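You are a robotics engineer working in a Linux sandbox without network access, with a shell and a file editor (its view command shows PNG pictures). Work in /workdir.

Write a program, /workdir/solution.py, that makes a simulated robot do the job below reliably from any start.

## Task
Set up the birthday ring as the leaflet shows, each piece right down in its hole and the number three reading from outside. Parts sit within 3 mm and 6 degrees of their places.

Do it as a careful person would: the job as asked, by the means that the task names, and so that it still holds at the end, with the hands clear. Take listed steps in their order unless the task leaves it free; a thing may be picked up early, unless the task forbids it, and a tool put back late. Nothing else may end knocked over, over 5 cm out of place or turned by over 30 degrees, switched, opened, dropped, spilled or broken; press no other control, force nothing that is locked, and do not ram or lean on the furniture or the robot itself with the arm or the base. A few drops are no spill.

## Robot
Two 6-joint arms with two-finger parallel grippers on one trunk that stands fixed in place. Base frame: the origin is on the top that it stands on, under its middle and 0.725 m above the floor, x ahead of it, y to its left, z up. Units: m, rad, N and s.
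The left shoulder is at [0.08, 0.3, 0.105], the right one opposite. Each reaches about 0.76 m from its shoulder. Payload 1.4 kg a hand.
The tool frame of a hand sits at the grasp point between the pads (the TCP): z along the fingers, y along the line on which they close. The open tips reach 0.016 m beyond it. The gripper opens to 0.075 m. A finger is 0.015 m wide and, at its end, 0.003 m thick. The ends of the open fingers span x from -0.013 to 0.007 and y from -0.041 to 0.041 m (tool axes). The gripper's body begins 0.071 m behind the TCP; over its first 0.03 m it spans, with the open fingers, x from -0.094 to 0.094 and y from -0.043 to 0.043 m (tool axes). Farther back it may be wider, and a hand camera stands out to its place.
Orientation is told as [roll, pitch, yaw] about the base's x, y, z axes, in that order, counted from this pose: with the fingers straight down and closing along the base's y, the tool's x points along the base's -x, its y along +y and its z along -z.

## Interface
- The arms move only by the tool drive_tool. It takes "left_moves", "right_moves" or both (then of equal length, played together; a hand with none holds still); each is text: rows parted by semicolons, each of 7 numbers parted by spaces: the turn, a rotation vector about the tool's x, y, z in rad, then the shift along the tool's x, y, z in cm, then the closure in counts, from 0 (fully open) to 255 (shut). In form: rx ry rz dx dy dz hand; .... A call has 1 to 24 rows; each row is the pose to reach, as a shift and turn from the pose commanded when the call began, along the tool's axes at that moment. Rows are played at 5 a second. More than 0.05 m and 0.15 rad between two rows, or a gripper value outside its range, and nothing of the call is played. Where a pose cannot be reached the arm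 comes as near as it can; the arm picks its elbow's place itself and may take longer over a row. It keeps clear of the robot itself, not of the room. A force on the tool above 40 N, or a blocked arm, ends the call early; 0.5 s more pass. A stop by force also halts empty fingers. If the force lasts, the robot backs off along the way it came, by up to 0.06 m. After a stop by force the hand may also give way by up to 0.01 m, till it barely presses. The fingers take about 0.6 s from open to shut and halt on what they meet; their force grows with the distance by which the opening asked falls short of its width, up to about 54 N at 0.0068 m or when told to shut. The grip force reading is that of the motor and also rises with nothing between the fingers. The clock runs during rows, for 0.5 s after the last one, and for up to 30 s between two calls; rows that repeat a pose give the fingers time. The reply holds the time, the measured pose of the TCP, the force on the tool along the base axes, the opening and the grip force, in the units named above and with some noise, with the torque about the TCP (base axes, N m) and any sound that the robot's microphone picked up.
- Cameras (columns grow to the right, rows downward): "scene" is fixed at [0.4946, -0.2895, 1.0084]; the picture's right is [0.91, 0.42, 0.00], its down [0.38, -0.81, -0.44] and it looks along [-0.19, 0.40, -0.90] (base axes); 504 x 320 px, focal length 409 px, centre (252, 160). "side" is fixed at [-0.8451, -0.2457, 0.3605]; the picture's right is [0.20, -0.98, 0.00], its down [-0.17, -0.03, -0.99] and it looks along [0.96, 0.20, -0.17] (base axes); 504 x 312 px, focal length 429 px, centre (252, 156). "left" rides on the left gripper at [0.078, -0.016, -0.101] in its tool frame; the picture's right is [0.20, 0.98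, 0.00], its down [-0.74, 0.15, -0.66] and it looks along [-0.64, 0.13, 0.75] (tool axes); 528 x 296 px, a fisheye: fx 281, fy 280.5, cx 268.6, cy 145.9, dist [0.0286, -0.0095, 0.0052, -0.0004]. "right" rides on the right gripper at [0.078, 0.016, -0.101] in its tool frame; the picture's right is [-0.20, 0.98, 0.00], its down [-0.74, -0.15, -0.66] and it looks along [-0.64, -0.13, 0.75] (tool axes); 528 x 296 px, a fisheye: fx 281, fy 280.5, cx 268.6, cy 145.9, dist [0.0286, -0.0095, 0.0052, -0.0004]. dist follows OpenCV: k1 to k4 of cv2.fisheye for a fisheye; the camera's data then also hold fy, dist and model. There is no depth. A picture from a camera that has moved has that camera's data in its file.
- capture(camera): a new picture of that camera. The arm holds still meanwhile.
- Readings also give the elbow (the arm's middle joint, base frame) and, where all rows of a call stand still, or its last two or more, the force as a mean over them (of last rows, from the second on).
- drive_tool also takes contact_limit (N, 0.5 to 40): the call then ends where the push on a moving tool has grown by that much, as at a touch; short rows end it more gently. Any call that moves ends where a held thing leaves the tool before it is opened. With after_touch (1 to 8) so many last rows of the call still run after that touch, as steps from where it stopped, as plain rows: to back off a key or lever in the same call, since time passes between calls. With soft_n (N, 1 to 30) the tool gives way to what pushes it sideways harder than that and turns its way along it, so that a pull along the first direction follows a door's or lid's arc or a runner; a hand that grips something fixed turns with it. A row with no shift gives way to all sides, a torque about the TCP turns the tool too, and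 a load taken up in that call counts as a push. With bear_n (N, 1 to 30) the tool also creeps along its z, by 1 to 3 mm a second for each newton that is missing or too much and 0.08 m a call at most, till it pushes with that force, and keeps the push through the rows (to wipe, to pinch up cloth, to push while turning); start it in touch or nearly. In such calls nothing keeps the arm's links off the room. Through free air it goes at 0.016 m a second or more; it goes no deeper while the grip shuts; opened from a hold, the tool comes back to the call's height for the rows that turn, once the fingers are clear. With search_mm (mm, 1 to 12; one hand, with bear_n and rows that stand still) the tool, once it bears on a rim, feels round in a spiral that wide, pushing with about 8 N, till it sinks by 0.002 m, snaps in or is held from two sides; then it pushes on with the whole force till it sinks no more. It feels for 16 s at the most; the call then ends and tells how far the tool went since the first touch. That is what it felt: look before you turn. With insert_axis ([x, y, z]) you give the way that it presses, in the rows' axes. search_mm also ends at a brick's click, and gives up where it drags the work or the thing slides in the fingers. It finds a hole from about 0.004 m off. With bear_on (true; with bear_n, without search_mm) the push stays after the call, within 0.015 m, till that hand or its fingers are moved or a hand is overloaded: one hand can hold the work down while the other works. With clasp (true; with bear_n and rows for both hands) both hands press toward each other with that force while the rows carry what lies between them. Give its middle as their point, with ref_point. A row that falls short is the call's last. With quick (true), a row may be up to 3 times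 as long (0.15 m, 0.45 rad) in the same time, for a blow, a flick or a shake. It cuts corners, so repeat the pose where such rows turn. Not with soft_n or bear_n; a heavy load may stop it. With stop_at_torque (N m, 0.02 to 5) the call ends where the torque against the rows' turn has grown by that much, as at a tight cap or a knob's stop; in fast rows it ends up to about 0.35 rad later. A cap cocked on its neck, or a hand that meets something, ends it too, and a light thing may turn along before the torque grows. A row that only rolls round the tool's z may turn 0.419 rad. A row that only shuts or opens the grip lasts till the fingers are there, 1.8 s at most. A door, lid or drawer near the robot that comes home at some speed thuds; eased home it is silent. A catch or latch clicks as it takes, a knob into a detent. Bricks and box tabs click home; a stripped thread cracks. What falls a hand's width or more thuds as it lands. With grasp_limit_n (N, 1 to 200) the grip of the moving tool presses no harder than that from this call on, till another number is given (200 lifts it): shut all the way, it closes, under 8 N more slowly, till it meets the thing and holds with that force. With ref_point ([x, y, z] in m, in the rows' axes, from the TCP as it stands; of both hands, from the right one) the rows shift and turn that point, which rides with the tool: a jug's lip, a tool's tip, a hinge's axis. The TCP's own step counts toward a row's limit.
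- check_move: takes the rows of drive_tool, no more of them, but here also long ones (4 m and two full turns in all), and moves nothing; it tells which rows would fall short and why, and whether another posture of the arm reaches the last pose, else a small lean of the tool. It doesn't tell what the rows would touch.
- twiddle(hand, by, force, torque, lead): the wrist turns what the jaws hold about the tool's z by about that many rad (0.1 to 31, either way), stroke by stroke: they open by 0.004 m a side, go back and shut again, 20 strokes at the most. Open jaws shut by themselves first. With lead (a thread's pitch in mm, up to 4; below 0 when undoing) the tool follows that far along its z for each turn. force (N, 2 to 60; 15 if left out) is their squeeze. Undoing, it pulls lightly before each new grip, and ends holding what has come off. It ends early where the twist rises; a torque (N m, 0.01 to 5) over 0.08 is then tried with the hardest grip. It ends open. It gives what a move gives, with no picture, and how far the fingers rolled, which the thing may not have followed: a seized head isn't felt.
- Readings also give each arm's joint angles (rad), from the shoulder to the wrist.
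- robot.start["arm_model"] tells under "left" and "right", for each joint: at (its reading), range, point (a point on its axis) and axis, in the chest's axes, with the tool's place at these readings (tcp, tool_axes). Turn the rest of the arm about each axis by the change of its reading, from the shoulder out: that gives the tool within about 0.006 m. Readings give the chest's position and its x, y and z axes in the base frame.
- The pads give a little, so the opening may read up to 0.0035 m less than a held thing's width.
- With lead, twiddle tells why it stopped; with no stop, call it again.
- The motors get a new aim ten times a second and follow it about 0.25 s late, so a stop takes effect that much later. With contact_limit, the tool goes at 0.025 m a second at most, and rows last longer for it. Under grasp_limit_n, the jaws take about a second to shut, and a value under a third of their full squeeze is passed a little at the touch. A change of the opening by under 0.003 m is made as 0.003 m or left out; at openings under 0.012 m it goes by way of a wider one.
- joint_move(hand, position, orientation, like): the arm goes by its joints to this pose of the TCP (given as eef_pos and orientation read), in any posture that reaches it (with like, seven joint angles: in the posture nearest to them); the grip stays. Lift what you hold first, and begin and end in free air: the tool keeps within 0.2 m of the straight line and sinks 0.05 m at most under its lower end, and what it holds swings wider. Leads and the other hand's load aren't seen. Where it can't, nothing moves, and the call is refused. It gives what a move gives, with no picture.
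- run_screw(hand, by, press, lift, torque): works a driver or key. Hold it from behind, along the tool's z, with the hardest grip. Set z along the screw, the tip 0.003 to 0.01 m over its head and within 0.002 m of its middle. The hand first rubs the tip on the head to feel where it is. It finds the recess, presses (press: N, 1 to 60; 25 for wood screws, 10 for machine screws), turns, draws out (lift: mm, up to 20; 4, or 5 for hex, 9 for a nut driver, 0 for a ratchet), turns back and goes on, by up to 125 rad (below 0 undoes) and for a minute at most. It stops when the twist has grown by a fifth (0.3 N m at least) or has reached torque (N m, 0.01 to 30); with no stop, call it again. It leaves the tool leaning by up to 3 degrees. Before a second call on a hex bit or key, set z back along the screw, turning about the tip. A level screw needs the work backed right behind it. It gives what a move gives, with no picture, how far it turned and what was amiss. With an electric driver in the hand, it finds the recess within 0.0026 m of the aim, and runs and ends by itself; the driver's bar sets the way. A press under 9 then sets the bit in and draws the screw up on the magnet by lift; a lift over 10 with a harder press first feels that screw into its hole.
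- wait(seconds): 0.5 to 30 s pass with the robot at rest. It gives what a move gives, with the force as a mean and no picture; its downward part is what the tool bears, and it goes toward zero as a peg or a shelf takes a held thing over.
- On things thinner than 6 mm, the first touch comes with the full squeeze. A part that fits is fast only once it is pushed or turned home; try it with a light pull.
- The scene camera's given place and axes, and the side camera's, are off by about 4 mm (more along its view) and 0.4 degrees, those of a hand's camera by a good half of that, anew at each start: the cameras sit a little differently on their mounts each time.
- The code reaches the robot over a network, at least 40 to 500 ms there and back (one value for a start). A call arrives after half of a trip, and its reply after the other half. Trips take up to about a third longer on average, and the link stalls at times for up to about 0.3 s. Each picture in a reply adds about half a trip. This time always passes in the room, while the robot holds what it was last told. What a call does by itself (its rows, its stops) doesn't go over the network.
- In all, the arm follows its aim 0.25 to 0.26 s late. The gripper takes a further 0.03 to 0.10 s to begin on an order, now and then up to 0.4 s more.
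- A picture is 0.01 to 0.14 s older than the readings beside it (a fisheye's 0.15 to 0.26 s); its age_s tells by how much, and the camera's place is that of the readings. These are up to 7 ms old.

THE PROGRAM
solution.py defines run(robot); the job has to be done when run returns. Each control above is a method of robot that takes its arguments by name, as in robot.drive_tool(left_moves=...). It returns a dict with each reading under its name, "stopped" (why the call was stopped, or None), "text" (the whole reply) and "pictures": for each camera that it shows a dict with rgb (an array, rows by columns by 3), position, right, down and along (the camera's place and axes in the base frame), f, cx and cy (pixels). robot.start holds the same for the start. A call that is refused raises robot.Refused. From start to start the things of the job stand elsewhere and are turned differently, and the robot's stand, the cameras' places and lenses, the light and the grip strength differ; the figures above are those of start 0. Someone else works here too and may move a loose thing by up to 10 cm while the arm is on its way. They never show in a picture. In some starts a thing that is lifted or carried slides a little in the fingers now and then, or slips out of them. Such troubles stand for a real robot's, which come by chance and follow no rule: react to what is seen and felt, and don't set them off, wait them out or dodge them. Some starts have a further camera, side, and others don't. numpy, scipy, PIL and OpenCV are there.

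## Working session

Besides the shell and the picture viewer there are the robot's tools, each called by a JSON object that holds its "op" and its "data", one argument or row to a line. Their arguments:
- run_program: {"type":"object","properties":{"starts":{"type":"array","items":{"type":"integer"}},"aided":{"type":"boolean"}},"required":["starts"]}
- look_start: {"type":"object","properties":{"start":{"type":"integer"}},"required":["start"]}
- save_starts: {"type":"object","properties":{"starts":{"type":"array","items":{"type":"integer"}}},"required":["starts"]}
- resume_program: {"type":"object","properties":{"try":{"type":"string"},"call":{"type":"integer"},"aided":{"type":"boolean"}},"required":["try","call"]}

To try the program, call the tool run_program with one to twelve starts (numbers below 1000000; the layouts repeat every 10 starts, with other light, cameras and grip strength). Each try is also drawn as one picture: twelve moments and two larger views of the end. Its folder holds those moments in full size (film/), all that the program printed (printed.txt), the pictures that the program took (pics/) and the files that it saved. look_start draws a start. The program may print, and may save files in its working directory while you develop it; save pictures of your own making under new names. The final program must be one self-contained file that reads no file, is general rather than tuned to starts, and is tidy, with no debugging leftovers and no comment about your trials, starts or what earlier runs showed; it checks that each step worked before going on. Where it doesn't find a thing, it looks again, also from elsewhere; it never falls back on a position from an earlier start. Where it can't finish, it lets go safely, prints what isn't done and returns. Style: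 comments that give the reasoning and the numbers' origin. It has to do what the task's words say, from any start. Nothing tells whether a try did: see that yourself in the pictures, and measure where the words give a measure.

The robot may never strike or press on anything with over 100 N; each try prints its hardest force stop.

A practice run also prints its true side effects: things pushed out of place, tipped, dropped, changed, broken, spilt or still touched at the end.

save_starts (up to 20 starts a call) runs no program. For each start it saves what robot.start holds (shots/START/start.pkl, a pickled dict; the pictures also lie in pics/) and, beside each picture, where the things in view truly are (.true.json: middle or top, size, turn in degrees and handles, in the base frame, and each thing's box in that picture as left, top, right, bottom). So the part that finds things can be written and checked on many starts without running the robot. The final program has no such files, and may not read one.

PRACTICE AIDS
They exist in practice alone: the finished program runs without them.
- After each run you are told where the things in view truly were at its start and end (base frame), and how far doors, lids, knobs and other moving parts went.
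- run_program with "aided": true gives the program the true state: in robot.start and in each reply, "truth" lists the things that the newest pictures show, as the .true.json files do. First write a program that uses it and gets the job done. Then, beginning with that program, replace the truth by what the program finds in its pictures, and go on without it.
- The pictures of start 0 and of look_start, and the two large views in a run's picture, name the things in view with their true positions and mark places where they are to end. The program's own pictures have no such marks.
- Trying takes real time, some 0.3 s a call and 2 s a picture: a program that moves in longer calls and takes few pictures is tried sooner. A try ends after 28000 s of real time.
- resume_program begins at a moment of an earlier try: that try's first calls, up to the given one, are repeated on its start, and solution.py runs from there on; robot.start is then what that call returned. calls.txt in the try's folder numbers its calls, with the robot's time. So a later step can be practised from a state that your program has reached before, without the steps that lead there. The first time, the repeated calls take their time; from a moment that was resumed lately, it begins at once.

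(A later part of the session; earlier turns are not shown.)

```bash
cd /workdir && cat dev/hook2.py dev/devlog.py dev/main.py dev/tools.py dev/scan.py dev/exp.py dev/ov.py dev/build.sh; ls runs | tail -20
```

```text
# test: repeated insertions with wide aims
_J1=Job
class Job(_J1):
    def insert(self):
        rng=np.random.default_rng(int(self.table.ring[0,3]*1e7))
        self.sight_held(self.view_ring()[0])
        self.aim_at(self.table.mouth(self.kind, self.hole))
        self.travel(self.over(0.035 * UP, LEAN))
        for n in range({'candle holder':4,'number three':6}.get(self.kind.name,10)):
            aim=np.array([rng.uniform(0,3.2),rng.uniform(-1.5,1.5),0])/1000
            note('aim',aim*1e3)
            self.hover(aim)
            a=self.work_in(aim*0+[0.0008,0,0]); b=a and self.push_home(); self.ease()
            off=self.close_look()
            note('result',self.kind.name,a,b,None if off is None else round(off[2]*1e3,1))
            self.draw_out()
        _J1.insert(self)
    def get_ready(self):
        _J1.get_ready(self)
        h=(1,3,5)[int(self.table.ring[0,3]*1e5)%3]
        STEPS[:]=[(HOLDERS,h),(NUMBER,0),(RED,h)]

# ---- development only
import pickle, os, time
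class Spy:
    def __init__(s,robot):
        s.r=robot; s.start=robot.start; s.Refused=robot.Refused; s.log=[('start',{},robot.start)]; s.truth=robot.start.get('truth')
    def __getattr__(s,name):
        f=getattr(s.r,name)
        def call(**kw):
            rep=f(**kw); s.log.append((name,kw,rep))
            if rep.get('truth'): s.truth=rep['truth']
            return rep
        return call
    def save(s): pickle.dump(s.log,open('log.pkl','wb'))
    def things(s,n): return [t for t in s.truth if n in t['name']]

NOW=[None]; TXT=[]
def _time():
    for _,_,r in NOW[0].log[::-1]:
        if 'time' in r: return r['time']
    return 0
def note(*things):
    TXT.append(' '.join(['%5.0f'%(_time() if NOW[0] else 0)]+[str(round(float(t),4) if isinstance(t,(float,np.floating)) else t) for t in things]))
_print=print
def print(*a):
    note('PRINT',*a); _print('%5.0f'%_time(),*a)
_Job=Job
class Job(_Job):
    notes=[]
    def look(self):
        v=_Job.look(self); import inspect; T=self.table
        self.notes.append(dict(tag=inspect.stack()[1].function,call=len(self.robot.log)-1,pose=v.pose,mount=self.arm.mount,opening=self.arm.opening(),held=self.held,kind=self.kind and self.kind.name,ring=T.ring,leaflet=T.leaflet,done=[(k.name,h) for k,h in T.done],loose=[(k.name,p) for k,p in T.loose],side=self.arm.side))
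        note('pic',len(self.notes)-1,self.notes[-1]['tag'],'call',len(self.robot.log)-1)
        return v
_run=run
def run(robot):
    np.set_printoptions(precision=1,suppress=True,linewidth=190)
    S=NOW[0]=Spy(robot); note('cwd',os.getcwd())
    try: _run(S)
    finally:
        S.save(); pickle.dump(Job.notes,open('notes.pkl','wb')); open('notes.txt','w').write('\n'.join(TXT)+'\n')
import pickle, cv2, numpy as np, sys, glob
sys.path.insert(0,'/workdir/dev')
from mont import mont
for _f in sorted(glob.glob('/workdir/src/*.py')): exec(compile(open(_f).read(),_f,'exec'))
np.set_printoptions(precision=2,suppress=True,linewidth=170)
def bgr(p): return p['rgb'][...,::-1].copy()
def load(run,f='notes'): return pickle.load(open(f'/workdir/runs/{run}/{f}.pkl','rb'))
def big(view,k=3): return cv2.resize(view.rgb[...,::-1],None,fx=k,fy=k,interpolation=cv2.INTER_CUBIC)
def dots(im,uv,k=3,col=(255,255,0),r=0):
    for u in np.asarray(uv).reshape(-1,2):
        if np.all(np.abs(u)<3000): cv2.circle(im,tuple(np.round((u+.5)*k-.5).astype(int).tolist()),r,col,-1)
def text(im,t,y=16): cv2.putText(im,str(t),(4,y),0,.55,(255,255,0),2)
def plot(series,title='',W=330,H=260,xl=None,yl=None,lines=False):
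    im=np.full((H,W,3),255,np.uint8); X=np.concatenate([s[0] for s in series]); Y=np.concatenate([s[1] for s in series])
    xl=xl or (X.min(),X.max()+1e-9); yl=yl or (Y.min(),Y.max()+1e-9)
    P=lambda x,y:(int(30+(x-xl[0])/(xl[1]-xl[0])*(W-36)),int(H-18-(y-yl[0])/(yl[1]-yl[0])*(H-38)))
    def ticks(a,b):
        st=10**np.floor(np.log10((b-a)/2)); st*= 5 if (b-a)/st>12 else 2 if (b-a)/st>6 else 1; return np.arange(np.ceil(a/st),b/st)*st
    for t in ticks(*xl): cv2.line(im,P(t,yl[0]),P(t,yl[1]),(120,)*3 if t==0 else (220,)*3); cv2.putText(im,f'{t:g}',(P(t,0)[0]-6,H-4),0,.35,0)
    for t in ticks(*yl): cv2.line(im,P(xl[0],t),P(xl[1],t),(120,)*3 if t==0 else (220,)*3); cv2.putText(im,f'{t:g}',(0,P(0,t)[1]+3),0,.35,0)
    for s,c in zip(series,[(200,0,0),(0,0,220),(0,150,0),(200,0,200),(0,160,200),(0,0,0)]):
        for k,(x,y) in enumerate(zip(*s)):
            cv2.circle(im,P(x,y),2,c,-1)
            if lines and k: cv2.line(im,P(x,y),P(s[0][k-1],s[1][k-1]),c)
    cv2.putText(im,title,(34,13),0,.45,0); return im
KINDS={k.name:k for k,_ in STEPS}
class Replay:
    def __init__(s,run):
        s.log=load(run,'log'); s.notes=load(run)
    def view(s,i):
        n=s.notes[i]; v=View(s.log[n['call']][2]['pictures'][n['side']]); v.pose=n['pose']; v.past_fingers=v.free=~hand_mask(v,n['mount'],n['opening'])
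        if n['held'] is not None: v.free=v.free&~KINDS[n['kind']].shape.mask(v,inv(n['mount'])@n['held'],3)
        return v
    def job(s,i):
        class R: start=s.log[0][2]
        n=s.notes[i]; J=Job(R); J.arm=J.arms[n['side']=='right']; J.arm.mount=n['mount']; J.table.ring=n['ring']; J.table.leaflet=n.get('leaflet'); J.table.done=[(KINDS[k],h) for k,h in n['done']]
        J.table.loose=[(KINDS[k],p) for k,p in n['loose']]; J.held=n['held']; J.kind=KINDS.get(n['kind']); J.arm.reply=s.log[n['call']-1][2] if 'left_eef_pos' in s.log[n['call']-1][2] else J.arm.reply
        return J
    def show(s,idx,out='v/a.png',cols=3,k=1):
        ims=[]
        for i in idx:
            v=s.view(i); im=big(v,k); text(im,f"{i} {s.notes[i]['tag']}"); ims.append(im)
        mont(ims,out,cols)
def note(*a): print(*a)
import glob,re,sys,numpy as np
for f in sorted(glob.glob(f'runs/{sys.argv[1]}*/notes.txt')):
    out=[];kind=None;L=open(f).read().split('\n')
    for l in L:
        m=re.match(r'\s*\d+ pick (\D+) ',l)
        if m: kind=m.group(1)
        v=[float(x) for x in re.findall(r'-?\d+\.?\d*',l)]; w=l.split()
        if len(w)<2: continue
        if w[1]=='held' and (v[1]<0.65 or max(map(abs,v[2:5]))>3.5 or max(map(abs,v[5:8]))>3): out.append(kind+':'+l.strip())
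        if w[1] in('PRINT','short','heard') and 'is set up' not in l: out.append(l.strip()[:170])
        if w[1]=='mouth' and (min(v[1:3])<0.6 or max(map(abs,v[3:6]))>5): out.append(kind+':'+l.strip())
        if w[1]=='ring' and (v[1]<0.65 or (v[0]>30 and max(map(abs,v[2:5]))>7)): out.append(l.strip())
        if w[1]=='seat' and (v[1]<0.6 or v[4]>2 or abs(v[7])>3.4): out.append(l.strip())
        if w[1]=='final' and ('inf' in l or max(x for x in v[1:] if x!=64)>0.55): out.append(l)
        if w[1]=='twisted' and abs(v[-1])>25: out.append(l)
    print(f,'presses',sum(' pressed' in l for l in L),'picks',sum(' pick ' in l for l in L)); 
    for o in out: print('    ',o)
import glob,re,sys
for f in sorted(glob.glob(f'runs/{sys.argv[1]}*/notes.txt')):
    print(f); row=''
    for l in open(f):
        w=l.split(); v=[float(x) for x in re.findall(r'-?\d+\.?\d*(?:e-?\d+)?',l)]
        if len(w)<2: continue
        if w[1]=='pressed':
            if row: print(row)
            row='%4d P %4.1f %4.1f %4.1f'%tuple(v[:4])
        if w[1]=='twisted' and row: row+=' |%5.1f %4.1f %5.1f F%2d'%(*v[1:4],v[6])
        if w[1]=='seat' and row: row+=' S %.2f %.1f'%(v[1],v[4])
        if w[1]=='result': row+=' '+w[2][:4]+' '+w[-3][0]+w[-2][0]
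        if w[1] in('PRINT',): row+=' '+l.strip()[:60]
    print(row)
exec(open('dev/tools.py').read())
def note(*a): pass
def overlay(R,i,k=3,hole=None,crop=True):
    n=R.notes[i]; v=R.view(i); J=R.job(i); im=big(v,k)
    ring,_,sh=J.table.fit_ring(v,J.table.ring)
    pts,_,_=ring_outline(inv(ring)[:3,3],range(6)); dots(im,v.pixel(apply(ring,pts)),k,(0,255,0),1)
    if n['held'] is not None:
        kind=KINDS[n['kind']]; nxt=R.notes[i+1]['held'] if R.notes[i+1]['held'] is not None else n['held']
        dots(im,kind.shape.outline(v,inv(n['mount'])@nxt,3)[1],k,(255,255,0),1)
    if crop: im=im[20*k:240*k,180*k:355*k].copy()
    text(im,f"{i} {n['tag']}"); return im
if __name__=='__main__':
    ims=[]
    for a in sys.argv[1:]:
        run,idx=a.split(':'); R=Replay(run)
        ims+=[overlay(R,int(i)) for i in idx.split(',')]
    mont(ims,'v/a.png',3)
cd /workdir; cat src/*.py dev/devlog.py dev/main.py "$@" > solution.py; python3 -c "import solution" && python3 -m pyflakes solution.py 2>/dev/null | grep -v "imported but unused" | head
017_start32
017_start33
017_start36
017_start37
018_start40
018_start41
018_start42
018_start43
018_start44
018_start46
018_start47
018_start48
018_start54
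018_start56
019_start23
019_start44
019_start46
019_start47
019_start48
019_start54
```

```bash
cd /workdir && sed -n 335,385p src/50_job.py; awk '$1>=480' runs/019_start54/notes.txt | grep -v -E " (twisted|pressed|steer|pic) " | cut -c1-230 | head -120
```

```text
        kind, mouth = self.kind, self.table.mouth(self.kind, self.hole)
        round_piece, round_hole = (self.table.obstacles(self.arm, but=pose[:3, 3]) for pose in (piece, mouth))
        yaws, plans = self.hand_yaws(piece), []
        for tilt, choice in product(deg(np.r_[10:41:5]), [yaws] if kind.is_round else yaws[:, None]):
            pick = plan_pick(self.arm, kind, piece, tilt, round_piece, choice)
            if pick:
                held = inv(upright(piece[:3, 3], pick[1]) @ grasp(kind, tilt)) @ piece
                place = plan_place(self.arm, kind, held, mouth, round_hole)
                if place:
                    plans.append((pick[0] + place[0] + ((tilt - deg(15)) / deg(7)) ** 2, pick[1], tilt))
        if not plans:
            raise Trouble(f"the {kind.name} or its hole is out of reach")
        note("plan", round(min(plans)[0], 1), np.degrees([wrap(min(plans)[1] - self.arm.radial(piece[:3, 3])), min(plans)[2]]))
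        return min(plans)[1:]

    def take_hold(self, shape, piece, yaw, tilt):
        """Come down on an upright piece in stages, looking at it anew from each, and grip it."""
        arm, kind = self.arm, self.kind
        piece = upright(piece[:3, 3], yaw if kind.is_round else bearing(piece[:, 0]))
        hand = upright([0, 0, 0], yaw - bearing(piece[:, 0])) @ grasp(kind, tilt)
        rise = max(0.04, kind.shape.height + 0.012 - kind.tip)
        self.travel(arm.within_reach(shifted(piece @ hand, rise * UP - 0.015 * heading(yaw))), kind.opening)
        for height in (0.022, 0, 0, 0, 0, None):
            view = self.look()
            free, guess = self.table.unhidden(view, self.table.loose, piece[:3, 3]), inv(view.pose) @ piece
            nearby = inv(view.pose) @ grid(piece, span(0.012, 0.001), span(0.012, 0.001))
            start = nearby[np.argmax(colour_cover(view, shape, kind.colour, nearby, free))] if height else None
            local, _, share = fit_shape(view, shape, kind.colour, guess, STANDING if height else SIGHTED, free, start)
            if share < 0.55:
                raise Trouble(f"the {kind.name} is no longer where it was")
            seen = view.pose @ local
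            if kind.is_round:
                seen = seen @ upright([0, 0, 0], yaw - bearing(seen[:, 0]))
            piece = upright(seen[:3, 3], bearing(seen[:, 0]))
            off = gap(piece @ hand, arm.pose())
            note("pick", kind.name, share, piece[:3, 3] * 1e3, off[:3] * 1e3, np.degrees(off[3:]))
            if np.all(np.abs(off[:3]) < [0.002, 0.0018, 0.0017]) or height is None:
                break
            if height:
                arm.move(shifted(piece @ hand, (height + 0.01) * UP), speed=0.3)
            if np.linalg.norm(off[:3]) > 0.01:
                arm.follow(shifted(piece @ hand, (height + 0.005) * UP))
                arm.follow(shifted(piece @ hand, height * UP))
            else:
                self.steer(frame(piece[:3, 3], (piece @ hand)[:3, :3]), inv(piece @ hand) @ piece, 0.001)
        held = inv(arm.pose()) @ seen
        arm.grip(0)
        width = arm.opening()
        if abs(width - kind.width) > 0.004:
            arm.grip(kind.opening)
            raise Trouble(f"the grip on the {kind.name} reads {width:.4f} m")
  481  alt (np.float64(95.0), np.int64(101), np.float64(0.9702970297029703)) (np.float64(95.0), np.int64(101), np.float64(0.9702970297029703)) [ 0.4 -0.1 -0.6] [-0.   0.5 -0.5]
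  481 held 0.97 [ 0.  -0.1 -0.1] [-0.  -0.  -0.1] 9.7
  481 mouth 0.79 1.0 [-1.3 -1.2  0.9] foot [ 3.9 -0.6 19. ]
  487 mouth 0.82 1.0 [-0.2 -0.4  0.3] foot [ 0.4 -0.6  4.3]
  509  alt (np.float64(83.16000000000001), np.int64(99), np.float64(0.92)) (np.float64(84.00000000000001), np.int64(100), np.float64(0.92)) [ 0.1 -0.1 -0.2] [-0.7  0.2 -0.6]
  509 held 0.92 [ 0.1 -0.1 -0.1] [-0.6  0.1 -0.1] 9.7
  509 mouth 0.81 1.0 [-1.6  0.8 -0.3] foot [ 0.5 -1.5 18.1]
  514 mouth 0.83 1.0 [-0.1 -0.   0.2] foot [1.3 0.7 5.7]
  531 seat number three 0.96 [ 0.5  0.3 -0.8] [ 0.8 -1.2 22.1]
  537 seat number three 0.99 [-0.4 -0.3 -0.2] [ 0.   0.5 25.8]
  542 ring 0.73 [-1.8 -1.6 -0.7] [-0.1 -0.1 -0.1]
  542 seat number three 0.74 [ 0.6  0.6 -3.9] [  -0.3   -0.7 -154.1]
  547 pick number three 0.6535 [ 199.3 -213.1    3.3] [  0.   -3.7 -52.6] [-1.2  0.2 -5.4]
  552 pick number three 0.5793 [ 197.1 -213.3    3.2] [ -6.3   2.8 -21.7] [1.1 0.2 5.1]
  556 pick number three 0.5943 [ 196.4 -211.1    5.3] [-1.4  0.3  1.7] [-0.1 -0.1 -0.3]
  562 pick number three 0.6722 [ 195.3 -208.3    9.2] [-1.8  0.7  4.6] [-2.  -0.  -5.7]
  568 pick number three 0.7232 [ 195.1 -205.4   10.3] [-2.4 -1.1  3. ] [-1.6 -0.1 -4.4]
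  572 pick number three 0.7341 [ 194.2 -206.    10.4] [-0.1  0.6  0.1] [-2.  -0.1 -5.2]
  582 short ["right hand out of reach, approached as far as the arm can: row 3 (row 3: the arm would meet the robot's body; short by 0.001 m and 0.07 rad)"]
  583 short ["right hand out of reach, approached as far as the arm can: row 1 (row 1: the arm would meet the robot's body; short by 0.003 m and 0.105 rad)"]
  584 short ["right hand out of reach, approached as far as the arm can: row 1 (row 1: the arm would meet the robot's body; short by 0.002 m and 0.105 rad)"]
  585 PRINT Trouble: the arm can't get there
  595 ring 0.91 [ -5.  -18.1   0.1] [-0.2 -0.1  6.8]
  595  alt (np.float64(39.574468085106375), np.int64(93), np.float64(0.7127659574468085)) (np.float64(59.68817204301076), np.int64(91), np.float64(0.8279569892473119)) [-13.5  -1.5 -13.1] [-0.3 17.8  1.8]
  595 held 0.71 [-4.7 -1.3 -1.7] [-0.5  1.5 -0.2] 9.7
  595 place plan 1.9296 [ 68.9 174.3]
  606 aim [ 1.9 -0.   0. ]
  608  alt (np.float64(32.99999999999999), np.int64(93), np.float64(0.6774193548387096)) (np.float64(33.0), np.int64(95), np.float64(0.6736842105263158)) [-0.9  0.1 -1.6] [ 0.3 -1.4  0.8]
  608 held 0.68 [-0.3  0.1 -0.5] [ 0.3 -0.2  0.5] 9.7
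  608 mouth 0.86 1.0 [3.6 2.8 0.3] foot [ 6.4  3.8 17.5]
  614 mouth 0.88 1.0 [-0.2  0.2  0. ] foot [ 2.9 -0.1  4.9]
  630 seat number three 0.62 [ 0.4  0.4 13.8] [  -2.5   -0.6 -169.5]
  630 result number three False False 13.8
  636 aim [ 0.3 -0.2  0. ]
  639  alt (np.float64(19.79166666666666), np.int64(95), np.float64(0.6041666666666666)) (np.float64(44.52631578947368), np.int64(94), np.float64(0.7368421052631579)) [-3.1 -0.4 -5.9] [-0.4 -7.5 -0.4]
  639 held 0.74 [-3.1 -0.4 -5.9] [-0.4 -7.5 -0.4] 9.7
  639 mouth 0.87 1.0 [-0.2 -0.1 -0.3] foot [ 3.7  4.5 11.9]
  647 mouth 0.89 1.0 [-1.3  0.2  0.4] foot [0.3 1.9 4.8]
  669 seat number three 0.85 [-0.6 -0.3  1. ] [-0.1  0.5 -0.4]
  669 result number three True True 1.0
  674 aim [2.3 1.1 0. ]
  677  alt (np.float64(66.00000000000001), np.int64(98), np.float64(0.8367346938775511)) (np.float64(71.7319587628866), np.int64(98), np.float64(0.865979381443299)) [3.7 0.1 3.6] [0.4 2.9 0.4]
  677 held 0.84 [1.6 0.2 0.7] [ 0.5 -0.8 -0.1] 9.7
  677 mouth 0.88 1.0 [ 0.  -0.1 -0. ] foot [-0.2  6.6 17. ]
  683 mouth 0.89 1.0 [0.2 0.2 0. ] foot [2.9 0.4 4.4]
  703 seat number three 0.78 [-0.7 -0.6  0.2] [-0.5  0.8 -0.5]
  703 result number three True True 0.2
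  708 aim [0.6 1.  0. ]
  712  alt (np.float64(70.0), np.int64(100), np.float64(0.85)) (np.float64(46.0701754385965), np.int64(101), np.float64(0.7280701754385965)) [ 0.3  0.2 -0.2] [ 0.1 -0.8 -0.3]
  712 held 0.85 [0.5 0.1 0.1] [ 0.1 -0.4 -0.1] 9.7
  712 mouth 0.9 1.0 [-1.7  0.9 -0.1] foot [ 0.4  4.3 17.7]
  717 mouth 0.9 1.0 [-0.4 -0.4  0.1] foot [0.5 0.8 4. ]
  732 seat number three 0.74 [-0.6 -0.3 -0.1] [-0.6  0.8  0.2]
  732 result number three True True -0.1
  737 aim [0.4 1.3 0. ]
  741  alt (np.float64(56.52173913043479), np.int64(100), np.float64(0.782608695652174)) (np.float64(75.0), np.int64(99), np.float64(0.8787878787878788)) [ 1.2 -0.   0.3] [-0.2 -1.3 -0.5]
  741 held 0.78 [ 1.4 -0.   0.5] [-0.1 -0.8 -0.3] 9.7
  741 mouth 0.9 1.0 [-1.1  0.7 -0.4] foot [-0.8  5.8 16.5]
  746 mouth 0.89 1.0 [ 0.1 -0.5  0.2] foot [0.5 1.1 4.3]
  763 seat number three 0.75 [-0.4 -0.4 -0. ] [0.  0.9 0.2]
  763 result number three True True -0.0
  768 aim [ 0.6 -0.3  0. ]
  772  alt (np.float64(85.60606060606061), np.int64(113), np.float64(0.8787878787878788)) (np.float64(76.0), np.int64(98), np.float64(0.8877551020408163)) [-0.3  0.1 -0.6] [-0.2 -0.8 -0.8]
  772 held 0.88 [-0.   0.1 -0.2] [-0.2 -0.2 -0.5] 9.7
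  772 mouth 0.89 1.0 [-1.   0.8 -0.2] foot [-0.   3.9 17.9]
  777 mouth 0.89 1.0 [-0.2 -0.3  0.2] foot [ 0.7 -1.4  4.8]
  795 seat number three 0.91 [-0.2 -0.6  0.2] [  -1.    -0.4 -176.8]
  795 result number three True True 0.2
  808 ring 0.91 [-3.6  2.7  0.8] [0.1 0.4 1.4]
  808  alt (np.float64(72.73469387755101), np.int64(99), np.float64(0.8673469387755102)) (np.float64(84.31372549019606), np.int64(100), np.float64(0.9215686274509803)) [-1.8 -0.1 -2.9] [-0.  -6.2 -0.5]
  808 held 0.87 [ 0.   0.  -0.2] [-0.1 -0.7  0. ] 9.7
  808 place plan 2.4569 [ 74.3 173.4]
  818 short ['right hand out of reach, approached as far as the arm can: row 1 (row 1: joint 4 at its end (1 is at the shoulder); short by 0.004 m and 0.105 rad)']
  819 short ['right hand out of reach, approached as far as the arm can: row 1 (row 1: joint 4 at its end (1 is at the shoulder); short by 0.004 m and 0.087 rad)']
  820 short ['right hand out of reach, approached as far as the arm can: row 1 (row 1: joint 4 at its end (1 is at the shoulder); short by 0.005 m and 0.087 rad)']
  821 PRINT Trouble: the arm can't get there
  828 ring 0.89 [-0.7 -0.  -0.2] [-0.2  0.  -0.2]
  828  alt (np.float64(55.0), np.int64(99), np.float64(0.7777777777777778)) (np.float64(61.776699029126206), np.int64(101), np.float64(0.8058252427184466)) [-1.7  0.  -2.7] [ 0.2 -5.3 -0.9]
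  828 held 0.78 [ 0.1  0.2 -0.1] [ 0.2 -0.2 -0.3] 9.7
  828 place plan 2.4693 [ 74.5 173. ]
  837 short ['right hand out of reach, approached as far as the arm can: row 22 (row 22: joint 4 at its end (1 is at the shoulder); short by 0.003 m and 0.07 rad)']
  838 short ['right hand out of reach, approached as far as the arm can: row 1 (row 1: joint 4 at its end (1 is at the shoulder); short by 0.002 m and 0.07 rad)']
  839 short ['right hand out of reach, approached as far as the arm can: row 1 (row 1: joint 4 at its end (1 is at the shoulder); short by 0.004 m and 0.105 rad)']
  840 PRINT Trouble: the arm can't get there
  847 ring 0.91 [-0.2 -0.3 -0.2] [-0.1  0.  -0. ]
  847  alt (np.float64(63.26530612244898), np.int64(100), np.float64(0.8163265306122449)) (np.float64(65.3061224489796), np.int64(100), np.float64(0.826530612244898)) [0.2 0.  0.2] [ 0.   0.2 -0. ]
  847 held 0.82 [ 0.1  0.  -0. ] [ 0.  -0.1 -0. ] 9.7
  847 place plan 2.4701 [ 74.5 173. ]
  856 short ['right hand out of reach, approached as far as the arm can: row 23 (row 23: joint 4 at its end (1 is at the shoulder); short by 0.005 m and 0.122 rad)']
  857 short ['right hand out of reach, approached as far as the arm can: row 1 (row 1: joint 4 at its end (1 is at the shoulder); short by 0.004 m and 0.105 rad)']
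  858 short ['right hand out of reach, approached as far as the arm can: row 1 (row 1: joint 4 at its end (1 is at the shoulder); short by 0.005 m and 0.087 rad)']
  859 PRINT Trouble: the arm can't get there
  866 ring 0.91 [-0.1 -0.6 -0.2] [-0.1 -0.  -0. ]
  866  alt (np.float64(53.06122448979591), np.int64(100), np.float64(0.7653061224489796)) (np.float64(58.00000000000001), np.int64(100), np.float64(0.79)) [0.3 0.1 0.2] [ 0.1  0.4 -0. ]
  866 held 0.77 [ 0.  0. -0.] [ 0.1 -0.   0. ] 9.7
  866 place plan 2.462 [ 74.4 173. ]
  874 short ['right hand out of reach, approached as far as the arm can: row 22 (row 22: joint 4 at its end (1 is at the shoulder); short by 0.003 m and 0.07 rad)']
  875 short ['right hand out of reach, approached as far as the arm can: row 1 (row 1: joint 4 at its end (1 is at the shoulder); short by 0.003 m and 0.07 rad)']
  876 short ['right hand out of reach, approached as far as the arm can: row 1 (row 1: joint 4 at its end (1 is at the shoulder); short by 0.004 m and 0.105 rad)']
  877 PRINT Trouble: the arm can't get there
  884 ring 0.91 [-0.4  0.2 -0.1] [-0.2  0.  -0.1]
  884  alt (np.float64(5.000000000000005), np.int64(105), np.float64(0.5238095238095238)) (np.float64(54.0), np.int64(96), np.float64(0.78125)) [-3.1 -0.4  1. ] [-0.6  6.5 -0.2]
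  884 held 0.78 [-3.1 -0.4  1. ] [-0.6  6.5 -0.2] 9.7
  884 place plan 2.3997 [ 74.5 172.8]
  893 aim [0.4 1.3 0. ]
  896  alt (np.float64(44.45833333333333), np.int64(97), np.float64(0.7291666666666666)) (np.float64(49.0), np.int64(98), np.float64(0.75)) [-0.6 -0.1 -1. ] [-0.1 -2.   0.1]
  896 held 0.73 [ 0.2 -0.1  0.1] [-0.2 -0.8  0. ] 9.7
  896 mouth 0.89 1.0 [ 1.2  3.6 -0.1] foot [ 0.9  4.7 18.7]
  901 mouth 0.91 1.0 [ 0.1 -0.1  0.1] foot [-0.1  1.9  4.6]
  924 seat number three 0.73 [ 0.5 -0.9 -1.4] [-0.1 -2.3 -4.4]
  924 result number three True True -1.4
  929 aim [ 1.1 -0.3  0. ]
  933  alt (np.float64(43.99999999999999), np.int64(96), np.float64(0.7291666666666666)) (np.float64(51.52577319587628), np.int64(98), np.float64(0.7628865979381443)) [-0.7  0.1 -1.3] [ 0.1 -1.4  0.1]
  933 held 0.73 [-0.2  0.1 -0.5] [ 0.2 -0.4  0.2] 9.7
  933 mouth 0.9 1.0 [-0.3  0.4  0.1] foot [-0.7  2.5 17.1]
  938 mouth 0.91 1.0 [-0.3 -0.  -0.2] foot [ 0.3 -0.4  5.1]
  952 seat number three 0.83 [ 0.3 -1.  -0.5] [   0.5   -1.4 -178.2]
  952 result number three True True -0.5
  957 aim [ 2.  -0.5  0. ]
  961  alt (np.float64(31.999999999999993), np.int64(98), np.float64(0.6632653061224489)) (np.float64(39.41052631578947), np.int64(96), np.float64(0.7052631578947368)) [-0.4 -0.2 -1.2] [ 0.  -2.  -0.1]
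```

```bash
cd /workdir && awk '$1>=515 && $1<=600' runs/019_start54/notes.txt | grep -E " pic " ; cat src/25_shapes.py src/26_kinds.py src/27_fit.py
```

```text
  531 pic 56 close_look call 305
  537 pic 57 close_look call 309
  542 pic 58 view_ring call 311
  547 pic 59 take_hold call 313
  552 pic 60 take_hold call 317
  556 pic 61 take_hold call 320
  562 pic 62 take_hold call 326
  568 pic 63 take_hold call 333
  572 pic 64 take_hold call 337
  595 pic 65 view_ring call 349


# ---------------------------------------------------------------- the pieces
# Shapes measured from close pictures (mm). A piece's frame has its origin in the middle of its
# foot and z along its axis. Each is a union of convex parts.

def turned(*profile):
    """A convex part from (radius, height) pairs."""
    return np.vstack([radius * circle(40) + height * UP for radius, height in profile]) / 1000


def bent_rod(middle, bend, first, last, radius):
    """Convex stretches of a round rod bent in the x-z plane, between two angles (degrees)."""
    section, rims = circle(20) * radius, []
    for angle in deg(np.linspace(first, last, 11)):
        outward = np.array([np.cos(angle), 0, np.sin(angle)])
        rims.append([middle[0], 0, middle[1]] + (bend + section[:, :1]) * outward + section[:, 1:2] * [0, 1, 0])
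    return [np.vstack(pair) / 1000 for pair in zip(rims, rims[1:])]


def box(*limits):
    return np.array(list(product(*limits))) / 1000


def skin(parts, spacing=0.006):
    """Points all over the surfaces of convex parts."""
    found = []
    for part in parts:
        faces = ConvexHull(part).equations
        axes = [np.arange(low, high + spacing, spacing) for low, high in zip(part.min(axis=0), part.max(axis=0))]
        lattice = np.stack(np.meshgrid(*axes), axis=-1).reshape(-1, 3)
        outside = lattice @ faces[:, :3].T + faces[:, 3]
        nearest, outside = outside.argmax(axis=1), outside.max(axis=1)
        found.append((lattice - outside[:, None] * faces[nearest, :3])[np.abs(outside) < 0.6 * spacing])
    return np.vstack(found)


class Shape:
    """coloured: the parts in the piece's own colour; plain: the others; mouth: the rim of a dark
    opening; floor: the height below which it is hidden in a hole."""

    def __init__(self, coloured, plain=(), mouth=None, floor=-1.0):
        self.parts = list(coloured) + list(plain)
        self.coloured = len(coloured)
        self.mouth, self.floor = mouth, floor
        core = np.vstack([part.mean(axis=0) + share * (part - part.mean(axis=0))
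                          for part in coloured for share in (0.85, 0.7, 0.35)])
        core = core[core[:, 2] > floor]
        self.core = core[np.linspace(0, len(core) - 1, 47).astype(int)]
        self.height = max(part[:, 2].max() for part in self.parts)
        self.radius = max(np.hypot(*part[:, :2].T).max() for part in self.parts)

    def sunk(self, depth):
        return Shape(self.parts[:self.coloured], self.parts[self.coloured:], self.mouth, depth)

    def mask(self, view, pose, grow=0, coloured_only=False):
        parts = self.parts[:self.coloured] if coloured_only else self.parts
        return hull_mask(view, [view.pixel(apply(pose, part)) for part in parts], grow)

    def outline(self, view, pose, spacing=1.5):
        """Points of the silhouette (piece's axes), their pixels, outward normals in the picture
        and the part of each; -1 marks the rim of the dark mouth."""
        parts = list(self.parts)
        if self.mouth is not None and inv(pose)[2, 3] > self.height + 0.03:
            parts.append(self.mouth)
        hulls, found = [], []
        for index, part in enumerate(parts):
            local = apply(pose, part)
            flat = (local[:, :2] / np.maximum(local[:, 2:], 0.01) * view.focal[0]).astype(np.float32)
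            loop = cv2.convexHull(flat, returnPoints=False).ravel()
            loop = np.r_[loop, loop[0]]
            sides = np.diff(flat[loop], axis=0)
            run = np.r_[0, np.cumsum(np.linalg.norm(sides, axis=1))]
            at = np.arange(0.3, run[-1], spacing)
            side = np.searchsorted(run, at) - 1
            share = ((at - run[side]) / (run[side + 1] - run[side]))[:, None]
            first, second = part[loop[side]], part[loop[side + 1]]
            found.append((first + share * (second - first), unit(second - first),
                          flat[loop[side]] + share * sides[side], np.full(len(at), index)))
            outward = unit(np.c_[sides[:, 1], -sides[:, 0]])
            hulls.append((outward, np.sum(outward * flat[loop[:-1]], axis=1)))
        points, along, flat, owner = (np.concatenate(x) for x in zip(*found))
        keep = points[:, 2] > self.floor
        for index, (outward, limit) in enumerate(hulls[:len(self.parts)]):
            keep &= (owner == index) | (owner == len(self.parts)) | ((flat @ outward.T - limit).max(axis=1) > -0.02)
        points, along, owner = points[keep], along[keep], owner[keep]
        pixels = view.pixel(apply(pose, points))
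        along = unit(view.pixel(apply(pose, points + 1e-4 * along)) - pixels)
        return points, pixels, np.c_[along[:, 1], -along[:, 0]], np.where(owner == len(self.parts), -1, owner)


PEG = turned((8.2, 0), (8.2, 18))
HOLDER = Shape([turned((8.2, 0), (8.2, 15.7)), turned((16.1, 15.7), (16.1, 17.6)), turned((8.55, 17.6), (8.55, 28.6))],
               mouth=turned((6.35, 28.6)))
# In its rack a candle ends in a clear edge; without that only its tip would tell its height.
CANDLE, RACKED_CANDLE = (Shape([turned((6.2, low), (6.2, 84.4), (2.4, 92))]) for low in (0, 12.5))
TREE = Shape([turned((17.9, 17.6), (17.9, 27), (10.5, 34.7)), turned((14.4, 34.7), (14.4, 43.9), (6.7, 51.7)),
              turned((10.45, 51.7), (10.45, 60.8), (2.6, 68.6))], [PEG])
TOADSTOOL = Shape([turned((17.9, 42), (17.9, 50.2), (14.5, 57.1), (7.9, 61.8), (1, 63.1))],
                  [PEG, turned((9.2, 18.4), (7.5, 42))])
# The three reads the right way from its -y side.
THREE = Shape(bent_rod((0, 34), 12.8, -157, 98, 5.1) + bent_rod((0, 58), 10.85, -100, 158, 5.1), [PEG])


TRAY_FLOOR = 0.005          # the pieces' feet stand this high in the trays
HOLE_DEPTH, CUP_DEPTH, RACK_DEPTH = 0.014, 0.0235, 0.0135


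class Kind:
    """A sort of piece and how it is taken: tip is the fingertips' height above its foot, width
    what the grip then reads, opening that of the approach, and waiting what shows of it in its tray."""

    def __init__(self, name, shape, colour, tip, width, opening, waiting=None):
        self.name, self.shape, self.colour = name, shape, colour
        self.tip, self.width, self.opening = tip, width, opening
        self.is_candle, self.is_round = shape is CANDLE, shape is not THREE
        self.depth = CUP_DEPTH if self.is_candle else HOLE_DEPTH
        self.waiting, self.seated = waiting or shape.sunk(RACK_DEPTH), shape.sunk(self.depth + 0.0015)
        # Glare takes the colour off most of a brass holder; the others match half and more.
        self.least_match = 0.2 if shape is HOLDER else 0.5
        self.skin = skin(shape.parts)
        self.foot_radius = 0.0062 if self.is_candle else 0.0082


HOLDERS = Kind("candle holder", HOLDER, "yellow", 0.021, 0.0152, 0.045, HOLDER)
FIR = Kind("fir tree", TREE, "green", 0.0317, 0.0274, 0.055)
MUSHROOM = Kind("toadstool", TOADSTOOL, "red", 0.0367, 0.034, 0.055)
NUMBER = Kind("number three", THREE, "purple", 0.0347, 0.0096, 0.04)
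RED, YELLOW, BLUE = (Kind(colour + " candle", CANDLE, colour, 0.0307, 0.011, 0.04, RACKED_CANDLE)
                     for colour in ("red", "yellow", "blue"))

# The leaflet's steps in their order, each with its hole. Hole 0 is the front one.
STEPS = [(HOLDERS, 1), (HOLDERS, 3), (HOLDERS, 5), (FIR, 2), (MUSHROOM, 4), (NUMBER, 0),
         (RED, 1), (YELLOW, 3), (BLUE, 5)]


def tint_maps(rgb):
    """How much each pixel looks like each of the pieces' colours, from 0 to 1. The offsets lie
    just above what the pale wood reaches; yellow stands for brass too."""
    smooth = cv2.GaussianBlur(rgb.astype(np.float32), (0, 0), 0.6)
    top = smooth.max(axis=2)
    r, g, b = np.moveaxis(smooth, 2, 0) / (top + 12)
    maps = {"red": (r - np.maximum(g, b) - 0.3) / 0.3,
            "green": (g - np.maximum(r, b)) / 0.2,
            "blue": np.minimum(b - r, 3 * (g - r) + 0.1) / 0.4,
            "purple": (np.minimum(r, b) - g) / 0.2,
            "yellow": (np.minimum(r, g) - b - 0.25) / 0.35,
            "dark": (150 - top) / 80}
    return {name: value.clip(0, 1) for name, value in maps.items()}


def colour_cover(view, shape, colour, poses, free):
    """For each of many poses (camera axes), how much of the shape lies on its colour.
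    What the hand hides counts as neither good nor bad."""
    pixels = view.pixel(each(poses, shape.core))
    tint = np.pad(np.where(free, view.tints[colour], np.float32(0.25))[1:-1, 1:-1], 1)
    return sample(tint, pixels).mean(axis=1)


def grid(pose, *ranges):
    """Poses round a given one, shifted along the first two or three axes of the frame it is in."""
    steps = np.stack(np.meshgrid(*ranges), axis=-1).reshape(-1, len(ranges))
    poses = np.repeat(pose[None], len(steps), axis=0)
    poses[:, :len(ranges), 3] += steps
    return poses


def span(reach, step):
    count = int(round(reach / step))
    return step * np.arange(-count, count + 1)


def edge_strength(colours, tint, part, shape, lag):
    """How sharply the colour changes along lines that cross an outline outward, and how much
    that looks like the shape's own edge: there its colour ends. A mouth is dark inside."""
    change = (colours[:, lag:] - colours[:, :-lag]) / (colours[:, lag:] + colours[:, :-lag] + 0.1) * 2
    strength = np.where(part[:, None] < 0, change.mean(axis=2), np.sqrt(np.mean(change ** 2, axis=2)))
    fading = (tint[:, :-lag] - tint[:, lag:]) * (part[:, None] < shape.coloured)
    return strength, strength.clip(0, 0.7) * (0.25 + np.where(part[:, None] < 0, 0.5, fading).clip(-0.2))


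def slide_outline(view, shape, colour, pose, free, reach):
    """Outline points, and where they lie after the shift in the picture that suits best."""
    points, pixels, normals, part = shape.outline(view, pose, spacing=2.5)
    shifts = np.stack(np.meshgrid(span(reach, 1), span(reach, 1)), axis=-1).reshape(-1, 2)
    moved = pixels[:, None] + shifts
    sides = np.concatenate([moved - 1.3 * normals[:, None], moved + 1.3 * normals[:, None]], axis=1)
    _, rank = edge_strength(sample(view.light, sides), sample(view.tints[colour], sides), part, shape, len(shifts))
    score = np.where(view.shows(moved, free), rank, 0.1).mean(axis=0)
    return points, moved[:, np.argmax(score * (1 - 0.2 * np.sum(shifts ** 2, axis=1) / reach ** 2))], normals


def shape_edges(view, shape, colour, pose, free, reach, spacing=1.5):
    """Outline points in view, the edges found across them, their normals and whether each
    edge is clear."""
    points, pixels, normals, part = shape.outline(view, pose, spacing)
    seen = view.shows(pixels, free)
    if seen.sum() < 8:
        return points[:0], pixels[:0], normals[:0], seen[:0]
    points, pixels, normals, part = points[seen], pixels[seen], normals[seen], part[seen]
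    steps, colours = profiles(view, pixels, normals, reach)
    tint = sample(view.tints[colour], pixels[:, None] + steps[None, :, None] * normals[:, None])
    _, rank = edge_strength(colours, tint, part, shape, 4)
    # The place of an edge is that of the steepest change in light itself.
    change = (colours[:, 4:] - colours[:, :-4]) / (colours.mean(axis=1, keepdims=True) + 0.05)
    strength = np.where(part[:, None] < 0, change.mean(axis=2), np.sqrt(np.mean(change ** 2, axis=2)))
    offset, height = peak(steps[2:-2], strength, rank / (1 + (steps[2:-2] / reach) ** 2))
    edges = pixels + offset[:, None] * normals
    return points, edges, normals, (height > 0.12) & view.shows(edges, free)


def fit_shape(view, shape, colour, guess, stiffness, free, start=None, reaches=(4, 2.5, 2, 1.5), slide=10):
    """A shape's pose in the camera's axes, its information, and the share of the outline in
    view that lies on edges."""
    pose = guess if start is None else start
    if slide:
        pose = fit_to_edges(view, pose, *slide_outline(view, shape, colour, pose, free, slide), guess, stiffness, 4)[0]
    for reach in reaches:
        points, edges, normals, found = shape_edges(view, shape, colour, pose, free, reach)
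        if found.sum() < 8:
            return guess, np.zeros((6, 6)), 0.0
        pose, information, miss = fit_to_edges(view, pose, points[found], edges[found], normals[found],
                                               guess, stiffness, max(0.35, reach / 4))
    return pose, information, np.sum(np.abs(miss) < 0.8) / len(points)
```

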